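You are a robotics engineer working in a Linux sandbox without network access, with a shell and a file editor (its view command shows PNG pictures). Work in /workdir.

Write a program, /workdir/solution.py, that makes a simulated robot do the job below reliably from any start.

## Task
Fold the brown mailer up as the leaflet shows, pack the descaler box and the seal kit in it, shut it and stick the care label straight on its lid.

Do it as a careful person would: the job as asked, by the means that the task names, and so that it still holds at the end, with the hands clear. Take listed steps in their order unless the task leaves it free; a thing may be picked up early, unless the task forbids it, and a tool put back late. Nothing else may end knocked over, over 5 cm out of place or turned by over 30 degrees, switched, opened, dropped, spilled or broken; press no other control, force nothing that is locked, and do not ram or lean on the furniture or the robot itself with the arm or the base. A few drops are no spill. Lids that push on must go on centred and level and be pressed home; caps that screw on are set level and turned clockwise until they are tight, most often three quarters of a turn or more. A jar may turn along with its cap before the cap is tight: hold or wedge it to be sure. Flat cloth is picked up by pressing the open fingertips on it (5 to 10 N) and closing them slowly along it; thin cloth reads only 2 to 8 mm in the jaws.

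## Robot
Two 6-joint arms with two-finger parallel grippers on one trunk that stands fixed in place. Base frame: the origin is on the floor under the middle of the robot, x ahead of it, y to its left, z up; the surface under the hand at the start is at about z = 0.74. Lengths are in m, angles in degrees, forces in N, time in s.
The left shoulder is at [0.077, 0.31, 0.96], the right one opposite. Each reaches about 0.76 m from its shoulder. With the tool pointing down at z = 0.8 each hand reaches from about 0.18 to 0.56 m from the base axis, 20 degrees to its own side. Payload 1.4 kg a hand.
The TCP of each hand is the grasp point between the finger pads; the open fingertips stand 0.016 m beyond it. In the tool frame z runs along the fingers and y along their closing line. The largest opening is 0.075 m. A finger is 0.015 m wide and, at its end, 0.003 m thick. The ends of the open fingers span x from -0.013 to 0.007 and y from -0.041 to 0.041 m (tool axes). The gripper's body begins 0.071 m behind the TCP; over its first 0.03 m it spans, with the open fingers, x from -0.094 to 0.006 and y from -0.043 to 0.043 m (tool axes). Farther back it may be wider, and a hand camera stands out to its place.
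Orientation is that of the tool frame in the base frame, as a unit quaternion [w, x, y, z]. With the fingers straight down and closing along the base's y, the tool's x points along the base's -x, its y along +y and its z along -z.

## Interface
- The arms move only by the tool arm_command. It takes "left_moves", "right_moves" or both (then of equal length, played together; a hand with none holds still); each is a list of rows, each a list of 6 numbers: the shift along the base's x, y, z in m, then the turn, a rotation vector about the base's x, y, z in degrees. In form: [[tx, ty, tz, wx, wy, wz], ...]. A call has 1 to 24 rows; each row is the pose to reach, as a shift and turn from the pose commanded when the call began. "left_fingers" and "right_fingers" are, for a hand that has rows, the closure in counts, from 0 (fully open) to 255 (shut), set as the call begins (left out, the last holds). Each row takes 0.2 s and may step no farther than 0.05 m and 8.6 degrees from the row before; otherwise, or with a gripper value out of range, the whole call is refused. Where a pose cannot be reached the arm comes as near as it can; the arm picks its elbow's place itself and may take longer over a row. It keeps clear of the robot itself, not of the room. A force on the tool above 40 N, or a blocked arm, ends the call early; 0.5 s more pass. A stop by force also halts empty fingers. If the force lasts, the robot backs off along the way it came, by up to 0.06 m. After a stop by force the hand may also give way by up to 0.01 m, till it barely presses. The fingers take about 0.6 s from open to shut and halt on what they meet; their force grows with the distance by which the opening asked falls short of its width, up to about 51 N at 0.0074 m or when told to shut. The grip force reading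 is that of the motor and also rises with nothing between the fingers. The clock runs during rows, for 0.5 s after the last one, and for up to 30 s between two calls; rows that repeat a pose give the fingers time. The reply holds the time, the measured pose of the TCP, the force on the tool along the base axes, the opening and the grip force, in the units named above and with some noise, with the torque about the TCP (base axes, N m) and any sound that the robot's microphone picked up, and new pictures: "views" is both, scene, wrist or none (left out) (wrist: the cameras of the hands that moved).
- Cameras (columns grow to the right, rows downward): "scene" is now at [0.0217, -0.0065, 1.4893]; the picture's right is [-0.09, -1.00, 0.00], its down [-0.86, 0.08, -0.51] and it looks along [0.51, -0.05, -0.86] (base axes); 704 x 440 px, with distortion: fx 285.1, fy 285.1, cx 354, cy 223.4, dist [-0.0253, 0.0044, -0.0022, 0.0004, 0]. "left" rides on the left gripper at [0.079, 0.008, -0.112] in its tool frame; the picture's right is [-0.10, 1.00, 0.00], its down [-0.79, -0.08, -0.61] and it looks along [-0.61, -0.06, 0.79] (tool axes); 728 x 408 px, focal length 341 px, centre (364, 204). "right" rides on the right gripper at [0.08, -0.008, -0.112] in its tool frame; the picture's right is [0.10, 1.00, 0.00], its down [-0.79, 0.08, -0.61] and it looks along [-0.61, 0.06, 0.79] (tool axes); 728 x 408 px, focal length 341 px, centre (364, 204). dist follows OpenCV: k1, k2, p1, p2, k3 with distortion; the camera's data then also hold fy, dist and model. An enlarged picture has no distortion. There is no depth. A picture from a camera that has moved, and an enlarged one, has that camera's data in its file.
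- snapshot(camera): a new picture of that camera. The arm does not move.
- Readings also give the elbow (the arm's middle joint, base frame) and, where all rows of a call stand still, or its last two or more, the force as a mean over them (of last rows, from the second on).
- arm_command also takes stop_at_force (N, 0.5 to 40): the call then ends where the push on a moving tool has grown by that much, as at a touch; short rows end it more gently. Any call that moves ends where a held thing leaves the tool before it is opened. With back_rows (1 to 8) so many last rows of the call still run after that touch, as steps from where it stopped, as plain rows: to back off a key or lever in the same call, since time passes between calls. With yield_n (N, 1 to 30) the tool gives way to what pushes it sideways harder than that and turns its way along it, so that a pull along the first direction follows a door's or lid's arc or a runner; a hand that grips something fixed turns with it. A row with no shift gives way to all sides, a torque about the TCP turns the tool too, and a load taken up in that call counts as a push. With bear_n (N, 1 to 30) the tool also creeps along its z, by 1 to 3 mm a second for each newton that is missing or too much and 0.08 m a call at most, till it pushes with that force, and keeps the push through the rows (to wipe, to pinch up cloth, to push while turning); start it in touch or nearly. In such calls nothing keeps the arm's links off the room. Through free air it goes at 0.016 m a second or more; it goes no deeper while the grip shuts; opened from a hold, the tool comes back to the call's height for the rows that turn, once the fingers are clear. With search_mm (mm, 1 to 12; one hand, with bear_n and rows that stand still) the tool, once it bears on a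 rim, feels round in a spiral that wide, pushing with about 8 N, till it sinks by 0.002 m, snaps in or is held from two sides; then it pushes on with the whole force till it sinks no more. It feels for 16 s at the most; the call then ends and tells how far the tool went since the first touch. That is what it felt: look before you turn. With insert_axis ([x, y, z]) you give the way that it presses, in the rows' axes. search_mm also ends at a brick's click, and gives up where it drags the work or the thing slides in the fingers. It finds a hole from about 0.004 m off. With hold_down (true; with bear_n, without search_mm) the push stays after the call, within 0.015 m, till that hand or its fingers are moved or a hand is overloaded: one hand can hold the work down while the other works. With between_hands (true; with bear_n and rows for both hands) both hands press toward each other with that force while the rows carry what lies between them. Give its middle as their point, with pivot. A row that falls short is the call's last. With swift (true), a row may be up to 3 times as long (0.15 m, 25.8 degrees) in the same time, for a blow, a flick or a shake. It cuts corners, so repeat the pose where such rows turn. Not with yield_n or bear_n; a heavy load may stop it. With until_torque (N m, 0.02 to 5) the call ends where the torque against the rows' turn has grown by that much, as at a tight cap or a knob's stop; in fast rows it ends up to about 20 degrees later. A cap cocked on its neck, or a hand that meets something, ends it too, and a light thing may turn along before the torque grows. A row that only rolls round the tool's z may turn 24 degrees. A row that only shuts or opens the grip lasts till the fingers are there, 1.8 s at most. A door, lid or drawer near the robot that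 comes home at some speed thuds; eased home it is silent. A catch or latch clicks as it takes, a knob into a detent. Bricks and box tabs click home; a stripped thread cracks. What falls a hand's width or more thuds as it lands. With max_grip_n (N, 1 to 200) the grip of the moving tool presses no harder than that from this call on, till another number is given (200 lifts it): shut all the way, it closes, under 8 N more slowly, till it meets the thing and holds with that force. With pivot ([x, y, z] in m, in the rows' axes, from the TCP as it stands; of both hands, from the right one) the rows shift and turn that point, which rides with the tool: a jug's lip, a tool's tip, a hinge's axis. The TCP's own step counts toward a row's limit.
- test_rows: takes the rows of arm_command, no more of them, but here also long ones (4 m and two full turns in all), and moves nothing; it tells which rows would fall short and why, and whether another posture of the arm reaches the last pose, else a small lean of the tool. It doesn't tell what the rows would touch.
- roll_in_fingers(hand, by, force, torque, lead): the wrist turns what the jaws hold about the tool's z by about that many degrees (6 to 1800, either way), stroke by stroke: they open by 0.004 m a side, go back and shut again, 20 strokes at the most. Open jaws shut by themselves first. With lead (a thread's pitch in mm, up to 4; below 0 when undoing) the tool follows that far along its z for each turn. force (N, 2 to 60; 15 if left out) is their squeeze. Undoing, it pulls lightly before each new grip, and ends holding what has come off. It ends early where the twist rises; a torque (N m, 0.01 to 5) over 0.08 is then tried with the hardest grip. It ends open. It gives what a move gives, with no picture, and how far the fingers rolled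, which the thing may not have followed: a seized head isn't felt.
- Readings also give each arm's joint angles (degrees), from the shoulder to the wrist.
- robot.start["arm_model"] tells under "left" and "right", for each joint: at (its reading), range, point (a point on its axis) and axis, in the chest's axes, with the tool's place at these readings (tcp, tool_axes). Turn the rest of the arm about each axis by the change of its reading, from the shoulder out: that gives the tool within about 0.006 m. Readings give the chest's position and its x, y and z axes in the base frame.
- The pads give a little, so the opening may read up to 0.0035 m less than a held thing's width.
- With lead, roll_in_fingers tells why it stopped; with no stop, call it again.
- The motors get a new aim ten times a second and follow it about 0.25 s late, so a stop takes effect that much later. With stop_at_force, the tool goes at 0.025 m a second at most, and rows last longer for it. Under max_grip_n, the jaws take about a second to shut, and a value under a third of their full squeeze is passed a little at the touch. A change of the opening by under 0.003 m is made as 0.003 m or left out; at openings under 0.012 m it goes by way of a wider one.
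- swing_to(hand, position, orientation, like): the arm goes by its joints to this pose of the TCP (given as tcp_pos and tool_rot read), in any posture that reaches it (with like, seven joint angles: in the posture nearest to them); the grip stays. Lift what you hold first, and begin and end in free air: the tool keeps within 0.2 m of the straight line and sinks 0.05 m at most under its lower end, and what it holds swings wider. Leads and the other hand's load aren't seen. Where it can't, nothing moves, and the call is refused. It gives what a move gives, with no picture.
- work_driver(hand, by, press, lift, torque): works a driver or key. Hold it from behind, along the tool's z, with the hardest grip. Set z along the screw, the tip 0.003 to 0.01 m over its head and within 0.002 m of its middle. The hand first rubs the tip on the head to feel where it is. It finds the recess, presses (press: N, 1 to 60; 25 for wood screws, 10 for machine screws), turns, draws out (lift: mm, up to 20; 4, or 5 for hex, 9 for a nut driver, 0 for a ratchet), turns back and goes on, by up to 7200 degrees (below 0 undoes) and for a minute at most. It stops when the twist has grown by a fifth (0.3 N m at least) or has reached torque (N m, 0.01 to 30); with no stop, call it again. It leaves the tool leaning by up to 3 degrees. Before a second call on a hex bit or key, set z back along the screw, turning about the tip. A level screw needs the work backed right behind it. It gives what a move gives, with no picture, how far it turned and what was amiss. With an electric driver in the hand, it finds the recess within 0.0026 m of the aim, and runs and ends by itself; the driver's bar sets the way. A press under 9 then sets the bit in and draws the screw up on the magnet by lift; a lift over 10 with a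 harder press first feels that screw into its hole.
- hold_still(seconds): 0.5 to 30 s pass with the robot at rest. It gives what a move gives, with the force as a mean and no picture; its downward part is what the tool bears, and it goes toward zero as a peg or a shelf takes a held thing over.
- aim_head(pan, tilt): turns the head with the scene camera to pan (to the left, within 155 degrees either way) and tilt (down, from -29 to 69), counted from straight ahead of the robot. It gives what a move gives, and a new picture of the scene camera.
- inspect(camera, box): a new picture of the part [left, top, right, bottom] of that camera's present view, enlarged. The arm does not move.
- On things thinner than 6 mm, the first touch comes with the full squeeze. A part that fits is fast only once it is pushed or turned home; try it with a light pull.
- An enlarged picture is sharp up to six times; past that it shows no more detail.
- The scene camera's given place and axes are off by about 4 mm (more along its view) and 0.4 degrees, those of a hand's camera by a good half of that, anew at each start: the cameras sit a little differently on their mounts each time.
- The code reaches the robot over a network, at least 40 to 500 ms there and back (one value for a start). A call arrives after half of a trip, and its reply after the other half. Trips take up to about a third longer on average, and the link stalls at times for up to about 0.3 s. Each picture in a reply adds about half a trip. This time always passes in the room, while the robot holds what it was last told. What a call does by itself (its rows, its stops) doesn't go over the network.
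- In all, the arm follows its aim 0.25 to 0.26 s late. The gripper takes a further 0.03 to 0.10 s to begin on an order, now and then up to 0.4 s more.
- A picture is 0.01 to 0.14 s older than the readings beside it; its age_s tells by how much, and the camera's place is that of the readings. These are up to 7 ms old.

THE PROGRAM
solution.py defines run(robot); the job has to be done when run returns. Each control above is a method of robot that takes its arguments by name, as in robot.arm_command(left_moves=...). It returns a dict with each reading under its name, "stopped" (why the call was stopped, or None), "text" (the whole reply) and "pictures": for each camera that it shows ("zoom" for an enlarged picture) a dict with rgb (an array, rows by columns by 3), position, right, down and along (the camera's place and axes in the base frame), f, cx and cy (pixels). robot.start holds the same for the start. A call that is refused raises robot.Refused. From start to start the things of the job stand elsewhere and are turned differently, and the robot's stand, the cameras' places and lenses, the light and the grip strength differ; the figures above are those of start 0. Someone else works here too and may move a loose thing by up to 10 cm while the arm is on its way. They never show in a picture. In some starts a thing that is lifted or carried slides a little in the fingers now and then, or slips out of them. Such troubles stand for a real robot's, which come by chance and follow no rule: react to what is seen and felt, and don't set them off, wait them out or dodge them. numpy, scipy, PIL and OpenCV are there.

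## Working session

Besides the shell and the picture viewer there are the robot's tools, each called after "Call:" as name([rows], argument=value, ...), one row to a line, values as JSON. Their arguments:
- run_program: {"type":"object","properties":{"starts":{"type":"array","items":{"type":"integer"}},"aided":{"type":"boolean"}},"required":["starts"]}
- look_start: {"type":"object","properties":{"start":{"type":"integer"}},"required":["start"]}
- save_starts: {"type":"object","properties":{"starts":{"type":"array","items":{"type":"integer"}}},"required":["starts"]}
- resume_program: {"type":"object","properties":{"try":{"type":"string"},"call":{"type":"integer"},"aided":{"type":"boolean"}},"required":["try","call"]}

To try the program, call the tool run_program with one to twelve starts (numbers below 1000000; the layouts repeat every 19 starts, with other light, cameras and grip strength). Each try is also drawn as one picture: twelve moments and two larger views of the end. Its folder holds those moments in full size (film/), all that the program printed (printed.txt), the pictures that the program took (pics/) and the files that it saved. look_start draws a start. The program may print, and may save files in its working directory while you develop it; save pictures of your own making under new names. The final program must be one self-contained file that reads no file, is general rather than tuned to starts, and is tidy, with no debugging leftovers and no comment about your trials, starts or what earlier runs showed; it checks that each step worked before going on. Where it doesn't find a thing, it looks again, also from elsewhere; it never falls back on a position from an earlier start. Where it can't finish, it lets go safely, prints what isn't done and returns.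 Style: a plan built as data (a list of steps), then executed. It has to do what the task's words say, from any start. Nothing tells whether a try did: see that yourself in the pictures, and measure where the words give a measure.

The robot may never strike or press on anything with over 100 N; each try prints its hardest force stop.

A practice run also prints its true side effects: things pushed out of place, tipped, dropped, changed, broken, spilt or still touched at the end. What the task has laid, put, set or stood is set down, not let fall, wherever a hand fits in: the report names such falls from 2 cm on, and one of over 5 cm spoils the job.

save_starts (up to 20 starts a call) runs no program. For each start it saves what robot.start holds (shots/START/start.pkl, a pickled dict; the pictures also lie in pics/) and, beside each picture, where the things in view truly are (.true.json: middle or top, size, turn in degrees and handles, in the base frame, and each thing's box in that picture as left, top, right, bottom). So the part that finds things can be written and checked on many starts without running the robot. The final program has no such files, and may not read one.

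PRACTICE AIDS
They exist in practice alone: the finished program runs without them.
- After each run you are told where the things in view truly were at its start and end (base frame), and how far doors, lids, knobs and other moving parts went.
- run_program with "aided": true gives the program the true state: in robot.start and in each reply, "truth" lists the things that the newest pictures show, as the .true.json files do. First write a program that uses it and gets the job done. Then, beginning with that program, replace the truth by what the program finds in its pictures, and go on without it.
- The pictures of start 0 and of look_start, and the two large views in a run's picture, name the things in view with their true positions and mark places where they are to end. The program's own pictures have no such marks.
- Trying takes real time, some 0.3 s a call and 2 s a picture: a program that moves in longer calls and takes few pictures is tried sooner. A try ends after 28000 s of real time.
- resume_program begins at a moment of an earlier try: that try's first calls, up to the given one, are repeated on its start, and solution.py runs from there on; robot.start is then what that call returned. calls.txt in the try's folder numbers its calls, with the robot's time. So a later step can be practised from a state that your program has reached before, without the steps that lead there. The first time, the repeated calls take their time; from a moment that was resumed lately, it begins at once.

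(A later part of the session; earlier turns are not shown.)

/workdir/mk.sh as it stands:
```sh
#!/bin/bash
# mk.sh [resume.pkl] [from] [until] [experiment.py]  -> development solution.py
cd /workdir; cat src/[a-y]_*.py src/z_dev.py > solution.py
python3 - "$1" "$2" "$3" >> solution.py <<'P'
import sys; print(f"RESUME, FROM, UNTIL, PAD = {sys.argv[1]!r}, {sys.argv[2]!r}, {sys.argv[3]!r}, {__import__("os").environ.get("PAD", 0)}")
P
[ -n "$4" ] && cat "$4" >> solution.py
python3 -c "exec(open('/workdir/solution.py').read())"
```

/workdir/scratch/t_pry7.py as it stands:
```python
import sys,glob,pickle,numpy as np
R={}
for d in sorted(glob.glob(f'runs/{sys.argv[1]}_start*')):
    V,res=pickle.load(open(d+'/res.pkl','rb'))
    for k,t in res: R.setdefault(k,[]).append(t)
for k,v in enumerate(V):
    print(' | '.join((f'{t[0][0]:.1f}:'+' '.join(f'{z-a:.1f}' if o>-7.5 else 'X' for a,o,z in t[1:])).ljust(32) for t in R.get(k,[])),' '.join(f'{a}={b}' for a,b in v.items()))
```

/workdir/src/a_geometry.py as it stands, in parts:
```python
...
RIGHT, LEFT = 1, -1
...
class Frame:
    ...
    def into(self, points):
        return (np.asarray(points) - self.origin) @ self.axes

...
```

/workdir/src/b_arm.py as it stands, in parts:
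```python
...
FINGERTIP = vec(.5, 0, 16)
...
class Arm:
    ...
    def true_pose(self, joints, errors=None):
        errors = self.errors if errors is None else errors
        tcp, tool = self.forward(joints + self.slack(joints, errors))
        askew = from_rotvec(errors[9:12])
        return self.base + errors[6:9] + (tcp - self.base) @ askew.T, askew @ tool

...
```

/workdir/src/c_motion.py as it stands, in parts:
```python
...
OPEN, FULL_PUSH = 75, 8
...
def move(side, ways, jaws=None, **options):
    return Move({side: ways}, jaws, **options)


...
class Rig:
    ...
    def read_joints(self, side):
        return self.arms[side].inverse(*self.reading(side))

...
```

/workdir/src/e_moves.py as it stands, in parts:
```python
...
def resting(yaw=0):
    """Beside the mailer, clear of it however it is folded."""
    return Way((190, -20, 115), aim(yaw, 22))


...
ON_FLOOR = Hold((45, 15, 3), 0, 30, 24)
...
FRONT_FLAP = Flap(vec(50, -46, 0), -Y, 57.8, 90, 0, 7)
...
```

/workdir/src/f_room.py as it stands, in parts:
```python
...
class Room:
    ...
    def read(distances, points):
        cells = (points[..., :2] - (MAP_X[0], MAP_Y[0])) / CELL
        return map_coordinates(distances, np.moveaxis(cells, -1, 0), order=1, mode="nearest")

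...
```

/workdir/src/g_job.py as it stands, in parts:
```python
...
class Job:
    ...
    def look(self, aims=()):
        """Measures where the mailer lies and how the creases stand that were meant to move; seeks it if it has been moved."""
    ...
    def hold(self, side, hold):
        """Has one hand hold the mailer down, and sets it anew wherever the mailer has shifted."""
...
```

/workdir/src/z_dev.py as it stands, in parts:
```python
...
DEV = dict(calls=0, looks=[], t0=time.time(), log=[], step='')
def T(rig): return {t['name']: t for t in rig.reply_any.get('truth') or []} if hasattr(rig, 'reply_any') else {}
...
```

Call:
run_program(starts=[515,414,417], aided=true)

```text
start 515: the program ran to its end; ended at 830 s after 411 calls; force stops 0; side effects: cs box is still touched; picture: runs/126_start515/film.png
truly, at the start (base frame, m): brown mailer middle [0.33, -0.107, 0.741], turned -94.0 degrees; descaler box middle [0.275, 0.246, 0.757], turned -111.0 degrees; brown mailer inside top [0.334, -0.107, 0.742], turned -94.0 degrees; seal kit middle [0.355, 0.22, 0.757], turned -106.0 degrees; care label middle [0.321, -0.427, 0.815], turned -99.0 degrees; brown mailer left inner wall middle [0.342, 0.065, 0.741], turned to -0.0 degrees (shut 90.0, open 0.0); brown mailer left wall top middle [0.34, 0.034, 0.741], turned to -0.0 degrees (shut 90.0, open 0.0); brown mailer left outer wall middle [0.338, 0.003, 0.741], turned to -0.0 degrees (shut 90.0, open 0.0); brown mailer left front ear middle [0.264, -0.004, 0.741], turned to -0.0 degrees (shut 90.0, open 0.0); care set board middle [0.315, 0.233, 0.744], turned -108.0 degrees; brown mailer right outer wall middle [0.323, -0.217, 0.741], turned to -0.0 degrees (shut 90.0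, open 0.0); brown mailer right wall top middle [0.32, -0.248, 0.741], turned to -0.0 degrees (shut 90.0, open 0.0); brown mailer left back ear middle [0.41, -0.014, 0.741], turned to 0.0 degrees (shut 90.0, open 0.0); brown mailer right inner wall middle [0.318, -0.278, 0.741], turned to -0.0 degrees (shut 90.0, open 0.0); brown mailer right back ear middle [0.396, -0.21, 0.741], turned to 0.0 degrees (shut 90.0, open 0.0); brown mailer right front ear middle [0.25, -0.2, 0.741], turned to -0.0 degrees (shut 90.0, open 0.0)
truly, at the end (base frame, m): brown mailer middle [0.389, -0.084, 0.741], turned -88.0 degrees; descaler box middle [0.275, 0.246, 0.757], turned -111.0 degrees; brown mailer inside top [0.393, -0.084, 0.742], turned -88.0 degrees; seal kit middle [0.355, 0.22, 0.757], turned -106.0 degrees; care label middle [0.321, -0.427, 0.815], turned -99.0 degrees; brown mailer left outer wall middle [0.385, 0.026, 0.741], turned to 0.0 degrees (shut 90.0, open 0.0); brown mailer left back ear middle [0.458, 0.017, 0.741], turned to 0.1 degrees (shut 90.0, open 0.0); brown mailer back wall middle [0.464, -0.081, 0.741], turned to 0.1 degrees (shut 90.0, open 0.0); brown mailer left wall top middle [0.384, 0.057, 0.741], turned to 0.1 degrees (shut 90.0, open 0.0); brown mailer left front ear middle [0.312, 0.011, 0.741], turned to 0.0 degrees (shut 90.0, open 0.0); brown mailer front wall middle [0.315, -0.087, 0.741], turned to 0.0 degrees (shut 90.0, open 0.0); brown mailer right front ear middle [0.32, -0.185, 0.741], turned to 0.7 degrees (shut 90.0, open 0.0); brown mailer left inner wall middle [0.382, 0.088, 0.741], turned to -0.1 degrees (shut 90.0, open 0.0); brown mailer left lid wing middle [0.535, 0.016, 0.741], turned to 0.0 degrees (shut 90.0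, open 0.0); brown mailer lid middle [0.538, -0.078, 0.741], turned to -0.1 degrees (shut 90.0, open 0.0); brown mailer right outer wall middle [0.394, -0.194, 0.741], turned to 0.4 degrees (shut 90.0, open 0.0)
truly, parts that move: brown mailer left inner wall turns from 90 (shut) to 0 (open) degrees: -0 at the start, -0.1 to -0 on the way, -0.1 at the end; brown mailer left wall top turns from 90 (shut) to 0 (open) degrees: -0 at the start, -0 to 0.2 on the way, 0.1 at the end; brown mailer left outer wall turns from 90 (shut) to 0 (open) degrees: -0 at the start, -0 to 0.1 on the way, 0 at the end; brown mailer left front ear turns from 90 (shut) to 0 (open) degrees: -0 at the start, -0 to 0.1 on the way, 0 at the end; brown mailer right outer wall turns from 90 (shut) to 0 (open) degrees: -0 at the start, -0 to 0.6 on the way, 0.4 at the end; brown mailer right wall top turns from 90 (shut) to 0 (open) degrees: -0 at the start, -0.2 to 0.1 on the way, -0.1 at the end; brown mailer left back ear turns from 90 (shut) to 0 (open) degrees: 0 at the start, 0 to 0.1 on the way, 0.1 at the end; brown mailer right inner wall turns from 90 (shut) to 0 (open) degrees: -0 at the start, -0.2 to -0 on the way, -0.1 at the end
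0.3] s0.88 
  #353 [382.5 -86.5 -90.3] e[-1.5 -4.5 -0.3] s0.96 
  #357 [382.7 -86.5 -90.3] e[-1.3 -4.5 -0.3] s0.95 
  goal [382.7 -86.5 -91.3] [ 31. 154.  92.] [21. 85. 65. 42.] [ 70.  44.  20. 142.] 0.56 now 0.60
  #361 [382.6 -86.6 -90.2] e[-1.4 -4.6 -0.2] s0.92 
  #392 [386.1 -87.8 -88.4] e[-1.9 -3.8 -0.4] s0.91 
  #404 [387.7 -88.3 -87.6] e[-2.3 -4.3  0.4] s0.95 
  #407 [387.5 -88.  -87.7] e[-1.5 -4.   0.3] s0.95 
  #411 [387.5 -88.2 -87.6] e[-1.5 -4.2  0.4] s0.96 
MOVED
  #350 brown mailer [-13.   8.   0.] near 112 in front wall

===================================================================================================================================================================================================================================================================================================================================================================================================================================================================================================================================================================================================================================================================================================================================================================================================================================================================================================================================================================================================================================================================================================================================================================================================================================================================================================================================================================================================================================================================================================================================================================================================================================================================================================================================================================================================================================================================================================================================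=========================================
 DONE calls 411 real 612 sim 829.7 clicks 0 retries [] 26

start 414: the program ran to its end; ended at 742 s after 331 calls; force stops 0; side effects: cs box is still touched; picture: runs/126_start414/film.png
truly, at the start (base frame, m): brown mailer middle [0.385, -0.165, 0.741], turned -69.0 degrees; descaler box middle [0.429, 0.181, 0.757], turned -11.0 degrees; brown mailer inside top [0.389, -0.163, 0.742], turned -69.0 degrees; seal kit middle [0.441, 0.264, 0.757], turned -6.0 degrees; care label middle [0.463, -0.465, 0.815], turned -91.0 degrees; brown mailer left inner wall middle [0.324, -0.004, 0.741], turned to -0.0 degrees (shut 90.0, open 0.0); brown mailer left wall top middle [0.335, -0.033, 0.741], turned to -0.0 degrees (shut 90.0, open 0.0); brown mailer right front ear middle [0.351, -0.283, 0.741], turned to -0.0 degrees (shut 90.0, open 0.0); brown mailer left outer wall middle [0.346, -0.062, 0.741], turned to -0.0 degrees (shut 90.0, open 0.0); brown mailer front wall middle [0.315, -0.191, 0.741], turned to 0.0 degrees (shut 90.0, open 0.0); brown mailer left front ear middle [0.282, -0.099, 0.741], turned to -0.0 degrees (shut 90.0, open 0.0); brown mailer right outer wall middle [0.424, -0.268, 0.741], turned to -0.0 degrees (shut 90.0, open 0.0); brown mailer right wall top middle [0.435, -0.297, 0.741], turned to -0.0 degrees (shut 90.0, open 0.0); brown mailer left back ear middle [0.419, -0.047, 0.741], turned to 0.0 degrees (shut 90.0, open 0.0); brown mailer right inner wall middle [0.446, -0.326, 0.741], turned to -0.0 degrees (shut 90.0, open 0.0); brown mailer right back ear middle [0.488, -0.231, 0.741], turned to 0.0 degrees (shut 90.0, open 0.0)
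truly, at the end (base frame, m): brown mailer middle [0.415, -0.102, 0.741], turned -89.0 degrees; descaler box middle [0.429, 0.181, 0.757], turned -11.0 degrees; brown mailer inside top [0.419, -0.102, 0.742], turned -89.0 degrees; brown mailer left outer wall middle [0.412, 0.008, 0.741], turned to 0.0 degrees (shut 90.0, open 0.0); brown mailer front wall middle [0.34, -0.104, 0.741], turned to 0.0 degrees (shut 90.0, open 0.0); brown mailer right front ear middle [0.344, -0.202, 0.741], turned to 0.1 degrees (shut 90.0, open 0.0); brown mailer left back ear middle [0.486, -0.002, 0.741], turned to 0.1 degrees (shut 90.0, open 0.0); brown mailer back wall middle [0.49, -0.1, 0.741], turned to 0.1 degrees (shut 90.0, open 0.0); brown mailer left wall top middle [0.412, 0.039, 0.741], turned to 0.0 degrees (shut 90.0, open 0.0); brown mailer left front ear middle [0.339, -0.006, 0.741], turned to 0.0 degrees (shut 90.0, open 0.0); brown mailer left inner wall middle [0.411, 0.07, 0.741], turned to -0.1 degrees (shut 90.0, open 0.0); brown mailer right outer wall middle [0.417, -0.212, 0.741], turned to 0.5 degrees (shut 90.0, open 0.0); brown mailer left lid wing middle [0.562, -0.005, 0.741], turned to 0.0 degrees (shut 90.0, open 0.0); brown mailer lid middle [0.564, -0.099, 0.741], turned to -0.1 degrees (shut 90.0, open 0.0); brown mailer right wall top middle [0.418, -0.243, 0.742], turned to -0.1 degrees (shut 90.0, open 0.0); brown mailer right back ear middle [0.49, -0.199, 0.741], turned to 0.0 degrees (shut 90.0, open 0.0)
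truly, parts that move: brown mailer left inner wall turns from 90 (shut) to 0 (open) degrees: -0 at the start, -0.1 to -0 on the way, -0.1 at the end; brown mailer left wall top turns from 90 (shut) to 0 (open) degrees: -0 at the start, -0 to 0.1 on the way, 0 at the end; brown mailer right front ear turns from 90 (shut) to 0 (open) degrees: -0 at the start, -0 to 0.1 on the way, 0.1 at the end; brown mailer left outer wall turns from 90 (shut) to 0 (open) degrees: -0 at the start, -0 to -0 on the way, 0 at the end; brown mailer front wall turns from 90 (shut) to 0 (open) degrees: 0 at the start, 0 to 13.6 on the way, 0 at the end; brown mailer left front ear turns from 90 (shut) to 0 (open) degrees: -0 at the start, -0 to -0 on the way, 0 at the end; brown mailer right outer wall turns from 90 (shut) to 0 (open) degrees: -0 at the start, -0 to 0.6 on the way, 0.5 at the end; brown mailer right wall top turns from 90 (shut) to 0 (open) degrees: -0 at the start, -0.1 to 0.2 on the way, -0.1 at the end
 touch 0.3>0.6  #108 [401.1 -90.8 -93.9] e[-4.9  8.2  0.1] s0.96 
  #114 [401.1 -90.8 -93.9] e[-4.9  8.2  0.1] s0.97 
  #180 [403.6 -91.7 -92.2] e[-5.4  8.3 -0.2] s0.88 
  #207 [404.6 -92.  -91.6] e[-5.4  9.   0.4] s0.97 
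  #210 [404.6 -92.  -91.6] e[-5.4  9.   0.4] s0.97 
  #214 [404.5 -92.1 -91.6] e[-5.5  8.9  0.4] s0.97 
  #251 [407.1 -92.9 -90. ] e[-4.9  8.1  0. ] s0.86 
  #283 [408.4 -93.3 -89.3] e[-4.6  8.7 -0.3] s0.88 
  #286 [408.4 -93.1 -89.3] e[-4.6  8.9 -0.3] s0.91 
  #290 [408.3 -93.2 -89.3] e[-4.7  8.8 -0.3] s0.88 
MOVED

============================================================================================================================================================================================================================================================================================================================================================================================================================================================================================================================================================================================================================================================================================================================================================================================================================================================================================================================================================================================================================================================================================================================================================================================================================================================================================================================================================================================================================================================================================================================================================================================================================================================================================================================================================================================================================================================================================================================================================================
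 DONE calls 331 real 532 sim 742.2 clicks 0 retries [] 26

start 417: the program ran to its end; ended at 688 s after 357 calls; force stops 0; side effects: cs box is still touched; picture: runs/126_start417/film.png
truly, at the start (base frame, m): brown mailer middle [0.341, -0.009, 0.741], turned -100.0 degrees; descaler box middle [0.336, 0.233, 0.759], turned 49.0 degrees; brown mailer inside top [0.345, -0.009, 0.742], turned -100.0 degrees; seal kit middle [0.27, 0.285, 0.758], turned 54.0 degrees; care label middle [0.313, -0.463, 0.815], turned -55.0 degrees; brown mailer right outer wall middle [0.321, -0.117, 0.741], turned to -0.0 degrees (shut 90.0, open 0.0); brown mailer left front ear middle [0.287, 0.101, 0.741], turned to 0.0 degrees (shut 90.0, open 0.0); brown mailer right wall top middle [0.316, -0.148, 0.741], turned to 0.0 degrees (shut 90.0, open 0.0); brown mailer left wall top middle [0.366, 0.13, 0.741], turned to -0.1 degrees (shut 90.0, open 0.0); brown mailer right front ear middle [0.251, -0.092, 0.741], turned to -0.0 degrees (shut 90.0, open 0.0); brown mailer left outer wall middle [0.361, 0.1, 0.741], turned to -0.0 degrees (shut 90.0, open 0.0); brown mailer left inner wall middle [0.372, 0.16, 0.741], turned to -0.0 degrees (shut 90.0, open 0.0); brown mailer right inner wall middle [0.31, -0.178, 0.741], turned to 0.0 degrees (shut 90.0, open 0.0); brown mailer right back ear middle [0.395, -0.118, 0.741], turned to -0.0 degrees (shut 90.0, open 0.0); brown mailer front wall middle [0.268, 0.005, 0.741], turned to 0.1 degrees (shut 90.0, open 0.0); care set board middle [0.303, 0.259, 0.745], turned 52.0 degrees
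truly, at the end (base frame, m): brown mailer middle [0.398, -0.048, 0.741], turned -88.0 degrees; descaler box middle [0.311, 0.252, 0.757], turned 50.0 degrees; brown mailer inside top [0.402, -0.048, 0.742], turned -88.0 degrees; seal kit middle [0.245, 0.303, 0.757], turned 55.0 degrees; care label middle [0.313, -0.463, 0.815], turned -55.0 degrees; brown mailer left outer wall middle [0.395, 0.062, 0.741], turned to 0.0 degrees (shut 90.0, open 0.0); brown mailer front wall middle [0.324, -0.051, 0.741], turned to 0.0 degrees (shut 90.0, open 0.0); brown mailer right front ear middle [0.328, -0.149, 0.741], turned to 0.5 degrees (shut 90.0, open 0.0); brown mailer left back ear middle [0.468, 0.052, 0.741], turned to 0.2 degrees (shut 90.0, open 0.0); brown mailer back wall middle [0.473, -0.046, 0.741], turned to 0.0 degrees (shut 90.0, open 0.0); brown mailer left wall top middle [0.394, 0.093, 0.741], turned to 0.0 degrees (shut 90.0, open 0.0); brown mailer left front ear middle [0.322, 0.047, 0.741], turned to 0.1 degrees (shut 90.0, open 0.0); brown mailer left inner wall middle [0.393, 0.124, 0.741], turned to -0.1 degrees (shut 90.0, open 0.0); brown mailer right outer wall middle [0.402, -0.158, 0.741], turned to 0.4 degrees (shut 90.0, open 0.0); brown mailer left lid wing middle [0.544, 0.05, 0.741], turned to 0.1 degrees (shut 90.0, open 0.0); brown mailer lid middle [0.547, -0.043, 0.741], turned to -0.0 degrees (shut 90.0, open 0.0)
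truly, parts that move: brown mailer right outer wall turns from 90 (shut) to 0 (open) degrees: -0 at the start, -0 to 0.5 on the way, 0.4 at the end; brown mailer left front ear turns from 90 (shut) to 0 (open) degrees: 0 at the start, 0 to 0.1 on the way, 0.1 at the end; brown mailer right wall top turns from 90 (shut) to 0 (open) degrees: 0 at the start, -0.1 to 0.1 on the way, -0.1 at the end; brown mailer left wall top turns from 90 (shut) to 0 (open) degrees: -0.1 at the start, -0.1 to 0.1 on the way, 0 at the end; brown mailer right front ear turns from 90 (shut) to 0 (open) degrees: -0 at the start, -0 to 0.5 on the way, 0.5 at the end; brown mailer left outer wall turns from 90 (shut) to 0 (open) degrees: -0 at the start, -0 to 0.1 on the way, 0 at the end; brown mailer left inner wall turns from 90 (shut) to 0 (open) degrees: -0 at the start, -0.1 to -0 on the way, -0.1 at the end; brown mailer right inner wall turns from 90 (shut) to 0 (open) degrees: 0 at the start, -0.1 to 0 on the way, -0.1 at the end
.6 -46.  -91.2] e[-1.4  1.  -0.2] s0.94 
  #227 [390.6 -46.1 -91.2] e[-1.4  0.9 -0.2] s0.96 
  #286 [393.8 -46.9 -89.4] e[-2.2  1.1  0.6] s0.75 
  #299 [394.3 -47.1 -89.1] e[-1.7  0.9 -0.1] s0.77 
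  #302 [394.2 -46.9 -89.1] e[-1.8  1.1 -0.1] s0.78 
  #306 [394.1 -46.9 -89.1] e[-1.9  1.1 -0.1] s0.74 
MOVED
  #49 descaler box [-25.  19.  -2.] near 55 in clear the board out of the way
  #49 seal kit [-25.  18.  -1.] near 138 in clear the board out of the way
  #49 care set board [-26.  19.  -1.] near 99 in clear the board out of the way

============================================================================================================================================================================================================================================================================================================================================================================================================================================================================================================================================================================================================================================================================================================================================================================================================================================================================================================================================================================================================================================================================================================================================================================================================================================================================================================================================================================================================================================================================================================================================================================================================================================================================================================================================================================================================================================================================================================================================================================
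 DONE calls 357 real 526 sim 688.2 clicks 0 retries [] 26
```

```bash
cd /workdir; python3 scratch/t_pry7.py 126
```

```text
0.0:0.7 0.7 0.7 X                | 0.1:0.5 0.8 0.9 X                | 0.0:0.7 0.8 0.9 0.8 1.1 X        
0.0:0.4 3.7 X                    | 0.0:0.4 0.7 7.7 X                | 0.0:0.7 1.0 7.5 X                push=2.5
0.0:1.6 X                        | 0.0:X                            | 0.0:1.3 1.6 1.4 1.6 X            push=7 bite=7
0.0:0.2 0.5 0.6 0.8 X            | 0.0:0.8 0.3 0.9 X                | 0.0:0.7 0.6 0.4 0.7 X            tilt=1
0.0:1.9 X                        | 0.0:0.6 0.8 1.2 1.0 X            | 0.0:1.0 X                        tilt=7
0.0:0.6 0.5 X                    | 0.0:0.3 X                        | 0.0:0.6 0.7 0.8 0.6 X            lean=3
0.0:0.8 0.5 X                    | 0.0:0.9 0.7 0.7 X                | 0.1:0.6 0.7 0.7 0.8 X            lean=-3
0.0:0.3 0.5 0.7 X                | 0.0:0.6 X                        | 0.1:X                            yaw=5
0.0:0.0 0.3 X                    | 0.0:0.3 X                        | 0.0:0.5 0.8 0.5 0.8 X            yaw=-5
0.0:0.6 0.9 X                    | 0.0:0.5 0.8 1.2 0.8 X            | 0.0:0.7 0.9 1.2 1.1 X            follow=1
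0.0:X                            | 0.0:1.0 1.2 X                    | 0.0:0.9 X                        tilt=10 follow=-1
0.0:0.8 0.4 X                    | 0.0:0.5 0.7 1.0 X                | 0.0:0.7 0.8 0.9 8.9 X            up=0
0.0:0.6 0.6 0.7 0.6 X            | 0.0:0.7 0.8 0.4 X                | 0.0:0.3 0.8 0.6 0.5 X            jaws=0 tilt=-4
0.0:0.3 0.1 0.2 0.3 X            | 0.0:-0.0 0.4 0.3 -0.2 0.2 0.4 X  | 0.1:0.3 0.2 0.5 0.3 0.2 0.4 0.8  jaws=0 tilt=-12
0.0:0.4 0.5 0.1 0.4 0.5 0.6 X    | 0.0:-0.1 -0.1 0.0 0.2 0.0 0.2 X  | 0.0:0.4 0.3 0.1 -0.1 0.5 0.5 X   jaws=0 tilt=-4 follow=-1
0.0:1.1 0.8 6.7 X                | 0.0:0.6 0.5 5.3 X                | 0.0:0.2 0.4 0.2 9.5 X            jaws=0 tilt=-4 push=3
0.6:0.8 1.1 X                    | 0.9:0.2 0.6 0.4 0.5 0.5 0.4 0.5  | 0.9:0.4 0.6 0.9 0.7 0.7 0.3 0.8  nib=1
0.9:-0.0 0.1 0.2 0.1 0.3 0.3 0.5 | 1.2:-0.0 -0.3 -0.3 -0.1 0.2 -0.1 -0.2 | 1.2:0.0 0.1 0.3 0.2 0.1 -0.1 0.1 nib=1 lean=-3
0.7:-0.6 0.1 -0.1 -0.2 -0.0 -0.0 -0.1 | 1.3:-0.6 -0.6 -0.5 -0.6 -0.2 -0.2 X | 0.9:0.1 -0.2 -0.1 0.0 0.2 0.1 0.2 nib=1 lean=3
1.0:0.1 0.2 -0.1 0.2 0.5 X       | 0.7:0.2 0.5 0.4 0.3 0.6 0.5 X    | 0.9:-0.2 0.2 0.1 0.3 0.2 0.2 0.3 nib=1 yaw=5
0.9:-0.0 -0.0 0.4 0.0 0.2 0.2 0.3 | 0.7:-0.1 0.3 -0.1 0.3 -0.1 0.1 -0.0 | 0.8:-0.2 0.0 0.4 0.6 0.3 0.5 0.6 nib=1 yaw=-5
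0.9:0.8 0.9 X                    | 0.8:0.2 0.0 -0.0 0.2 0.2 0.1 0.2 | 0.9:1.2 0.8 1.4 X                nib=1 tilt=1
0.8:0.5 0.6 0.4 0.9 0.6 0.7 0.8  | 0.8:X                            | 0.8:1.2 1.1 1.4 X                nib=1 tilt=8
0.8:0.6 0.1 0.3 0.2 0.4 0.6 0.9  | 0.7:0.6 0.5 0.6 0.6 0.8 1.0 0.9  | 1.0:0.4 0.2 0.3 0.3 0.3 0.5 0.3  nib=1 follow=1
0.6:0.0 0.3 -0.1 8.9 X           | 0.9:-0.5 -0.4 0.0 -0.5 0.0 X     | 0.7:-0.1 -0.3 0.1 0.0 0.3 X      nib=1 jaws=0 tilt=-4
0.3:X                            | 0.9:0.4 X                        | 1.0:0.4 0.7 0.4 0.5 0.8 X        nib=1 jaws=0 tilt=3
```

```bash
cd /workdir; cat > exp/pry6.py <<'E'
def experiment(job):
    fl, side, name = FRONT_FLAP, RIGHT, 'front wall'
    job.hold(-side, ON_FLOOR); job.rig.play([move(side, [resting(90)])], job.frame)
    pad, arc = fl.pad, fl.pad_on_arc
    out = []
    def play(ways, tag='', **o):
        job.rig.play([move(side, ways, OPEN, **o)], job.frame)
        arm = job.rig.arms[side]; tcp, tool = arm.true_pose(job.rig.read_joints(side)); pt = FINGERTIP + (*ways[-1].touch, 0)
        q = job.frame.into(tcp + tool @ pt) - fl.hinge; a = T(job.rig).get('brown mailer ' + name, {}).get('now', np.nan)
        if tag: out[-1] += f" | {tag} {q @ fl.outward - 57.8:4.1f} {q[2]:4.1f} a{a:3.1f}"
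    play([pad(12, 80), pad(10, 15)])
    landing = [pad(7, 2.5), pad(7, 0, 0, -3)]
    bite = [pad(0, 0, 4.5, -3), pad(0, 0, 6, -3), pad(0, 0, 4.5)]
    for seq in ([(4.5, 3), (6, 3), (6, 1.5), (4.5, 1.5), (4.5, 0)], [(2, 1), (3, 1), (4.5, 1), (4.5, .5), (4.5, 0)], [(4.5, 2), (4.5, 1.5), (4.5, 1), (4.5, .5), (4.5, 0)], [(3, 3), (6, 3), (8, 3), (4.5, 3), (4.5, 0)]) * 2:
        out.append('')
        play([pad(9, 10), pad(8, 8)] + landing, step=5)
        play(bite + [pad(0, 2.5, 4.5)] * 2 + [pad(1, 2.5)] + landing, 'land', step=2)
        for f, d in seq: play([pad(0, 0, f, -d)], f'{f}/{d}', step=3)
        play([arc(2)], 'up2')
        play([arc(a) for a in (4, 6, 8, 11)], 'up11')
        play([arc(11, 0, 2), pad(9, 18)], step=4)
        play([pad(-8, 18), pad(-8, 1, 0, -4), pad(-8, 1, 0, -4), pad(-8, 14), pad(9, 14)], step=8)
        job.rig.play([move(side, [80])], job.frame); job.look(); job.hold(-side, ON_FLOOR)
    open('out.txt', 'w').write('\n'.join(out)); DEV['say'] = ''
E
PAD=1900 ./mk.sh 122_start437/s08_188.pkl "" "" exp/pry6.py
```

```text
(no output)
```

Call:
resume_program(try="122_start437", call=188, aided=true)

```text
start 437: the program ran to its end; ended at 761 s after 122 calls; force stops 0; side effects: cs box is still touched; picture: runs/127_start437/film.png
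truly, at the start (base frame, m): brown mailer middle [0.326, -0.061, 0.741], turned -56.0 degrees; descaler box middle [0.409, 0.203, 0.757], turned -75.0 degrees; brown mailer inside top [0.329, -0.058, 0.742], turned -56.0 degrees; seal kit middle [0.489, 0.228, 0.757], turned -70.0 degrees; care label middle [0.295, -0.404, 0.815], turned -91.0 degrees; brown mailer left back ear middle [0.331, 0.062, 0.741], turned to 0.0 degrees (shut 90.0, open 0.0); brown mailer left lid wing middle [0.397, 0.101, 0.741], turned to 0.0 degrees (shut 90.0, open 0.0); brown mailer left wall top middle [0.247, 0.056, 0.741], turned to -0.0 degrees (shut 90.0, open 0.0); brown mailer left inner wall middle [0.229, 0.082, 0.741], turned to -0.0 degrees (shut 90.0, open 0.0); brown mailer right front ear middle [0.32, -0.183, 0.741], turned to -0.0 degrees (shut 90.0, open 0.0); brown mailer front wall middle [0.264, -0.102, 0.741], turned to 0.0 degrees (shut 90.0, open 0.0); brown mailer left outer wall middle [0.264, 0.03, 0.741], turned to -0.0 degrees (shut 90.0, open 0.0); brown mailer right outer wall middle [0.387, -0.152, 0.741], turned to -0.0 degrees (shut 90.0, open 0.0); brown mailer right wall top middle [0.405, -0.178, 0.741], turned to -0.0 degrees (shut 90.0, open 0.0); brown mailer back wall middle [0.388, -0.019, 0.741], turned to -0.0 degrees (shut 90.0, open 0.0); care set board middle [0.449, 0.216, 0.744], turned -73.0 degrees
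truly, at the end (base frame, m): brown mailer middle [0.372, -0.066, 0.741], turned -88.0 degrees; descaler box middle [0.4, 0.233, 0.757], turned -76.0 degrees; brown mailer inside top [0.376, -0.066, 0.742], turned -88.0 degrees; seal kit middle [0.48, 0.257, 0.757], turned -71.0 degrees; care label middle [0.295, -0.404, 0.815], turned -91.0 degrees; brown mailer left outer wall middle [0.369, 0.044, 0.741], turned to 0.0 degrees (shut 90.0, open 0.0); brown mailer left back ear middle [0.443, 0.034, 0.741], turned to 0.2 degrees (shut 90.0, open 0.0); brown mailer back wall middle [0.447, -0.064, 0.741], turned to 0.1 degrees (shut 90.0, open 0.0); brown mailer left wall top middle [0.368, 0.075, 0.741], turned to 8.4 degrees (shut 90.0, open 0.0); brown mailer left front ear middle [0.296, 0.03, 0.741], turned to 0.1 degrees (shut 90.0, open 0.0); brown mailer front wall middle [0.297, -0.068, 0.741], turned to 0.0 degrees (shut 90.0, open 0.0); brown mailer right front ear middle [0.301, -0.166, 0.741], turned to 0.0 degrees (shut 90.0, open 0.0); brown mailer left inner wall middle [0.368, 0.105, 0.747], turned to 2.7 degrees (shut 90.0, open 0.0); brown mailer right outer wall middle [0.375, -0.176, 0.741], turned to 0.6 degrees (shut 90.0, open 0.0); brown mailer left lid wing middle [0.519, 0.031, 0.741], turned to 0.1 degrees (shut 90.0, open 0.0); brown mailer lid middle [0.521, -0.062, 0.741], turned to -0.1 degrees (shut 90.0, open 0.0)
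truly, parts that move: brown mailer left back ear turns from 90 (shut) to 0 (open) degrees: 0 at the start, 0 to 0.2 on the way, 0.2 at the end; brown mailer left lid wing turns from 90 (shut) to 0 (open) degrees: 0 at the start, 0 to 0.1 on the way, 0.1 at the end; brown mailer left wall top turns from 90 (shut) to 0 (open) degrees: -0 at the start, -0 to 8.5 on the way, 8.4 at the end; brown mailer left inner wall turns from 90 (shut) to 0 (open) degrees: -0 at the start, -0 to 2.9 on the way, 2.7 at the end; brown mailer right front ear turns from 90 (shut) to 0 (open) degrees: -0 at the start, -0 to -0 on the way, 0 at the end; brown mailer front wall turns from 90 (shut) to 0 (open) degrees: 0 at the start, 0 to 12.4 on the way, 0 at the end; brown mailer left outer wall turns from 90 (shut) to 0 (open) degrees: -0 at the start, -0 to 0.2 on the way, 0 at the end; brown mailer right outer wall turns from 90 (shut) to 0 (open) degrees: -0 at the start, -0 to 0.7 on the way, 0.6 at the end
.8 -0.1] s0.79 
  #229 [359.3 -65.9 -92.7] e[-5.7 -0.9  0.3] s0.77 
  #243 [361.3 -66.5 -91.5] e[-5.7 -1.5 -0.5] s0.82 
  #246 [361.2 -66.3 -91.6] e[-5.8 -1.3 -0.6] s0.82 
  #250 [361.4 -66.7 -91.5] e[-5.6 -0.7 -0.5] s0.78 
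  #263 [362.6 -67.1 -90.8] e[-6.4 -1.1  0.2] s0.82 
  #276 [362.9 -67.2 -90.6] e[-6.1 -1.2 -0.6] s0.81 
  #289 [363.8 -67.3 -90.1] e[-6.2 -1.3 -0.1] s0.80 
  #303 [366.3 -67.7 -88.6] e[-5.7 -0.7  0.4] s0.78 
  #306 [366.  -67.4 -88.7] e[-6.  -1.4 -0.7] s0.83 
  #310 [366.  -67.6 -88.6] e[-6.  -1.6 -0.6] s0.79 
MOVED

============================================================================================================================================================================================================================================================================================================================================================================================================================================================================================================================================================================================================================================================================================================================================================================================================================================================================================================================================================================================================================================================================================================================================================================================================================================================================================================================================================================================================================================================================================================================================================================================================================================================================================================================================================================================================================================================================================================================================================================
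 DONE calls 310 real 217 sim 760.8 clicks 0 retries []
```

```bash
cd /workdir; cat runs/127_start437/out.txt
```

```text
 | land  7.3 -0.0 a0.8 | 4.5/3 -2.5 -0.0 a0.1 | 6/3 -4.3  0.5 a0.0 | 6/1.5 -4.0  0.4 a0.0 | 4.5/1.5 -3.4  0.4 a0.1 | 4.5/0 -3.6  0.6 a0.1 | up2 -4.1  5.2 a4.6 | up11 -18.1 16.0 a0.4
 | land  6.9 -0.1 a0.8 | 2/1 -3.1  1.0 a0.9 | 3/1 -3.4  1.2 a1.2 | 4.5/1 -3.8  1.7 a1.7 | 4.5/0.5 -3.8  1.7 a1.7 | 4.5/0 -3.9  1.8 a1.7 | up2 -4.0  4.2 a4.2 | up11 -4.9 11.7 a11.5
 | land  9.0 -0.1 a0.8 | 4.5/2 -2.8  0.1 a0.6 | 4.5/1.5 -2.8  0.2 a0.6 | 4.5/1 -2.9  0.2 a0.6 | 4.5/0.5 -2.8  0.3 a0.6 | 4.5/0 -2.9  0.5 a0.7 | up2 -2.9  2.7 a2.8 | up11 -3.9 11.6 a11.9
 | land  7.7 -0.3 a0.8 | 3/3 -0.7 -0.2 a0.7 | 6/3 -3.0  0.6 a0.8 | 8/3 -5.3  0.6 a0.6 | 4.5/3 -4.4  0.3 a0.4 | 4.5/0 -4.7  0.8 a0.8 | up2 -4.9  6.1 a5.9 | up11 -10.9 15.0 a0.0
 | land  8.9 -0.2 a0.6 | 4.5/3 -2.5  0.5 a0.0 | 6/3 -3.1  0.4 a0.0 | 6/1.5 -3.8  1.4 a0.7 | 4.5/1.5 -3.3  1.0 a0.7 | 4.5/0 -3.5  1.3 a0.7 | up2 -3.8  4.4 a3.8 | up11 -17.6 15.9 a0.4
 | land  8.7  0.1 a0.8 | 2/1 -1.2  0.1 a0.7 | 3/1 -1.6  0.1 a0.7 | 4.5/1 -2.2  0.3 a0.8 | 4.5/0.5 -2.0  0.2 a0.8 | 4.5/0 -2.0  0.2 a0.8 | up2 -2.6  4.2 a4.6 | up11 -3.5 12.3 a12.4
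 | land  8.6 -0.1 a0.8 | 4.5/2 -2.8  1.2 a0.9 | 4.5/1.5 -3.0  0.5 a0.0 | 4.5/1 -2.8  0.3 a0.0 | 4.5/0.5 -2.8  1.6 a1.3 | 4.5/0 -2.9  1.6 a1.3 | up2 -3.2  4.4 a4.2 | up11 -16.4 16.1 a0.2
 | land  8.8 -0.1 a0.8 | 3/3 -2.2  0.4 a0.3 | 6/3 -3.3  0.7 a0.4 | 8/3 -5.7  0.7 a0.1 | 4.5/3 -4.8  0.5 a0.1 | 4.5/0 -5.2  0.8 a0.1 | up2 -5.6  4.6 a3.7 | up11 -17.2 15.4 a0.6
```

```bash
cd /workdir; python3 - <<'P'
s=open('exp/pry6.py').read()
a=s.index("    for seq in"); b=s.index("        play([arc(11, 0, 2)")
s=s[:a]+'''    for nib, down, step in ((1, 1.5, .45), (1, 2.5, .45), (1, 1, .3), (0, 1.5, .45)) * 3:
        out.append(f'{nib} {down} {step}')
        creep = [pad(7, 0, 0, -down), pad(0, 0, 4.5, -down)]
        play([pad(9, 10), pad(8, 8)] + landing, step=5)
        if nib:
            play(creep, step=step); play([pad(0, 0, 4.5)] + [pad(0, 2.5, 4.5)] * 2 + [pad(1, 2.5)] + landing, 'land', step=2)
        play(creep, 'in', step=step)
        play([pad(0, 0, 4.5)] + [arc(a) for a in (2, 4, 6, 8, 11)], 'up11')
'''+s[b:]
open('exp/pry7.py','w').write(s)
P
PAD=1900 ./mk.sh 122_start437/s08_188.pkl "" "" exp/pry7.py
```

```text
(no output)
```

Call:
resume_program(try="122_start437", call=188, aided=true)

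```text
start 437: the program ran to its end; ended at 848 s after 117 calls; force stops 0; side effects: cs box is still touched; picture: runs/128_start437/film.png
truly, at the start (base frame, m): brown mailer middle [0.326, -0.061, 0.741], turned -56.0 degrees; descaler box middle [0.409, 0.203, 0.757], turned -75.0 degrees; brown mailer inside top [0.329, -0.058, 0.742], turned -56.0 degrees; seal kit middle [0.489, 0.228, 0.757], turned -70.0 degrees; care label middle [0.295, -0.404, 0.815], turned -91.0 degrees; brown mailer left back ear middle [0.331, 0.062, 0.741], turned to 0.0 degrees (shut 90.0, open 0.0); brown mailer left lid wing middle [0.397, 0.101, 0.741], turned to 0.0 degrees (shut 90.0, open 0.0); brown mailer left wall top middle [0.247, 0.056, 0.741], turned to -0.0 degrees (shut 90.0, open 0.0); brown mailer left inner wall middle [0.229, 0.082, 0.741], turned to -0.0 degrees (shut 90.0, open 0.0); brown mailer right front ear middle [0.32, -0.183, 0.741], turned to -0.0 degrees (shut 90.0, open 0.0); brown mailer front wall middle [0.264, -0.102, 0.741], turned to 0.0 degrees (shut 90.0, open 0.0); brown mailer left outer wall middle [0.264, 0.03, 0.741], turned to -0.0 degrees (shut 90.0, open 0.0); brown mailer right outer wall middle [0.387, -0.152, 0.741], turned to -0.0 degrees (shut 90.0, open 0.0); brown mailer right wall top middle [0.405, -0.178, 0.741], turned to -0.0 degrees (shut 90.0, open 0.0); brown mailer back wall middle [0.388, -0.019, 0.741], turned to -0.0 degrees (shut 90.0, open 0.0); care set board middle [0.449, 0.216, 0.744], turned -73.0 degrees
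truly, at the end (base frame, m): brown mailer middle [0.366, -0.066, 0.741], turned -93.0 degrees; descaler box middle [0.4, 0.233, 0.757], turned -76.0 degrees; brown mailer inside top [0.37, -0.066, 0.742], turned -93.0 degrees; seal kit middle [0.48, 0.257, 0.757], turned -71.0 degrees; care label middle [0.295, -0.404, 0.815], turned -91.0 degrees; brown mailer left outer wall middle [0.371, 0.044, 0.741], turned to 0.0 degrees (shut 90.0, open 0.0); brown mailer left back ear middle [0.444, 0.029, 0.741], turned to 0.1 degrees (shut 90.0, open 0.0); brown mailer back wall middle [0.441, -0.069, 0.741], turned to 0.1 degrees (shut 90.0, open 0.0); brown mailer left wall top middle [0.372, 0.076, 0.741], turned to 8.3 degrees (shut 90.0, open 0.0); brown mailer left front ear middle [0.297, 0.036, 0.741], turned to 0.0 degrees (shut 90.0, open 0.0); brown mailer front wall middle [0.291, -0.062, 0.741], turned to 0.0 degrees (shut 90.0, open 0.0); brown mailer right front ear middle [0.288, -0.16, 0.741], turned to 0.0 degrees (shut 90.0, open 0.0); brown mailer left inner wall middle [0.374, 0.106, 0.747], turned to 2.7 degrees (shut 90.0, open 0.0); brown mailer right outer wall middle [0.361, -0.175, 0.741], turned to 0.0 degrees (shut 90.0, open 0.0); brown mailer left lid wing middle [0.519, 0.021, 0.741], turned to 0.1 degrees (shut 90.0, open 0.0); brown mailer lid middle [0.515, -0.072, 0.741], turned to -0.1 degrees (shut 90.0, open 0.0)
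truly, parts that move: brown mailer left back ear turns from 90 (shut) to 0 (open) degrees: 0 at the start, 0 to 0.1 on the way, 0.1 at the end; brown mailer left lid wing turns from 90 (shut) to 0 (open) degrees: 0 at the start, 0 to 0.1 on the way, 0.1 at the end; brown mailer left wall top turns from 90 (shut) to 0 (open) degrees: -0 at the start, -0 to 8.5 on the way, 8.3 at the end; brown mailer left inner wall turns from 90 (shut) to 0 (open) degrees: -0 at the start, -0 to 2.9 on the way, 2.7 at the end; brown mailer right front ear turns from 90 (shut) to 0 (open) degrees: -0 at the start, -0 to -0 on the way, 0 at the end; brown mailer front wall turns from 90 (shut) to 0 (open) degrees: 0 at the start, 0 to 12.5 on the way, 0 at the end; brown mailer left outer wall turns from 90 (shut) to 0 (open) degrees: -0 at the start, -0 to -0 on the way, 0 at the end; brown mailer right outer wall turns from 90 (shut) to 0 (open) degrees: -0 at the start, -0 to -0 on the way, 0 at the end
.7  0.1] s0.74 
  #235 [357.8 -65.9 -93.7] e[-6.2 -0.9  0.3] s0.81 
  #244 [358.1 -65.9 -93.6] e[-5.9 -0.9 -0.6] s0.79 
  #255 [358.6 -66.1 -93.4] e[-6.4 -1.1 -0.4] s0.79 
  #262 [358.7 -66.2 -93.3] e[-6.3 -1.2 -0.3] s0.77 
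  #271 [359.1 -66.3 -93.2] e[-5.9 -1.3 -0.2] s0.78 
  #280 [359.4 -66.5 -93.1] e[-5.6 -1.5 -0.1] s0.76 
  #291 [359.8 -66.6 -92.9] e[-6.2 -1.6  0.1] s0.83 
  #294 [359.7 -66.4 -93. ] e[-6.3 -1.4  0. ] s0.85 
  #298 [359.8 -66.6 -93. ] e[-6.2 -1.6  0. ] s0.82 
  #305 [359.9 -66.7 -92.9] e[-6.1 -0.7  0.1] s0.80 
MOVED

============================================================================================================================================================================================================================================================================================================================================================================================================================================================================================================================================================================================================================================================================================================================================================================================================================================================================================================================================================================================================================================================================================================================================================================================================================================================================================================================================================================================================================================================================================================================================================================================================================================================================================================================================================================================================================================================================================================================================================================
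 DONE calls 305 real 315 sim 847.1 clicks 0 retries []
```

```bash
cd /workdir; cat runs/128_start437/out.txt
```

```text
1 1.5 0.45 | land  8.6  0.2 a0.9 | in -2.8  0.9 a0.9 | up11 -3.8 11.4 a11.5
1 2.5 0.45 | land  8.0  0.1 a0.6 | in -2.4  0.2 a0.4 | up11 -3.3 12.1 a11.9
1 1 0.3 | land  6.9 -0.2 a0.8 | in -2.5  0.2 a0.3 | up11 -3.8 12.5 a12.5
0 1.5 0.45 | in -2.0  0.5 a0.1 | up11 -15.5 14.4 a0.5
1 1.5 0.45 | land  8.6 -0.3 a0.9 | in -2.5  0.1 a0.7 | up11 -3.6 11.7 a11.5
1 2.5 0.45 | land  7.0 -0.1 a0.8 | in -2.4  0.6 a0.8 | up11 -3.1 10.8 a11.1
1 1 0.3 | land  8.2 -0.2 a0.9 | in -2.6  1.0 a1.5 | up11 -3.4 11.4 a11.5
0 1.5 0.45 | in -2.0  0.2 a0.0 | up11 -12.9 14.6 a0.2
1 1.5 0.45 | land  7.8 -0.2 a1.1 | in -2.4  0.1 a0.9 | up11 -3.7 11.4 a11.6
1 2.5 0.45 | land  7.8 -0.0 a0.8 | in -2.1  0.3 a0.8 | up11 -3.2 11.0 a11.2
1 1 0.3 | land  7.9 -0.2 a0.8 | in -2.1  0.8 a1.3 | up11 -3.2 10.6 a10.9
0 1.5 0.45 | in -1.9  0.7 a0.5 | up11 -18.3 15.5 a0.6
```

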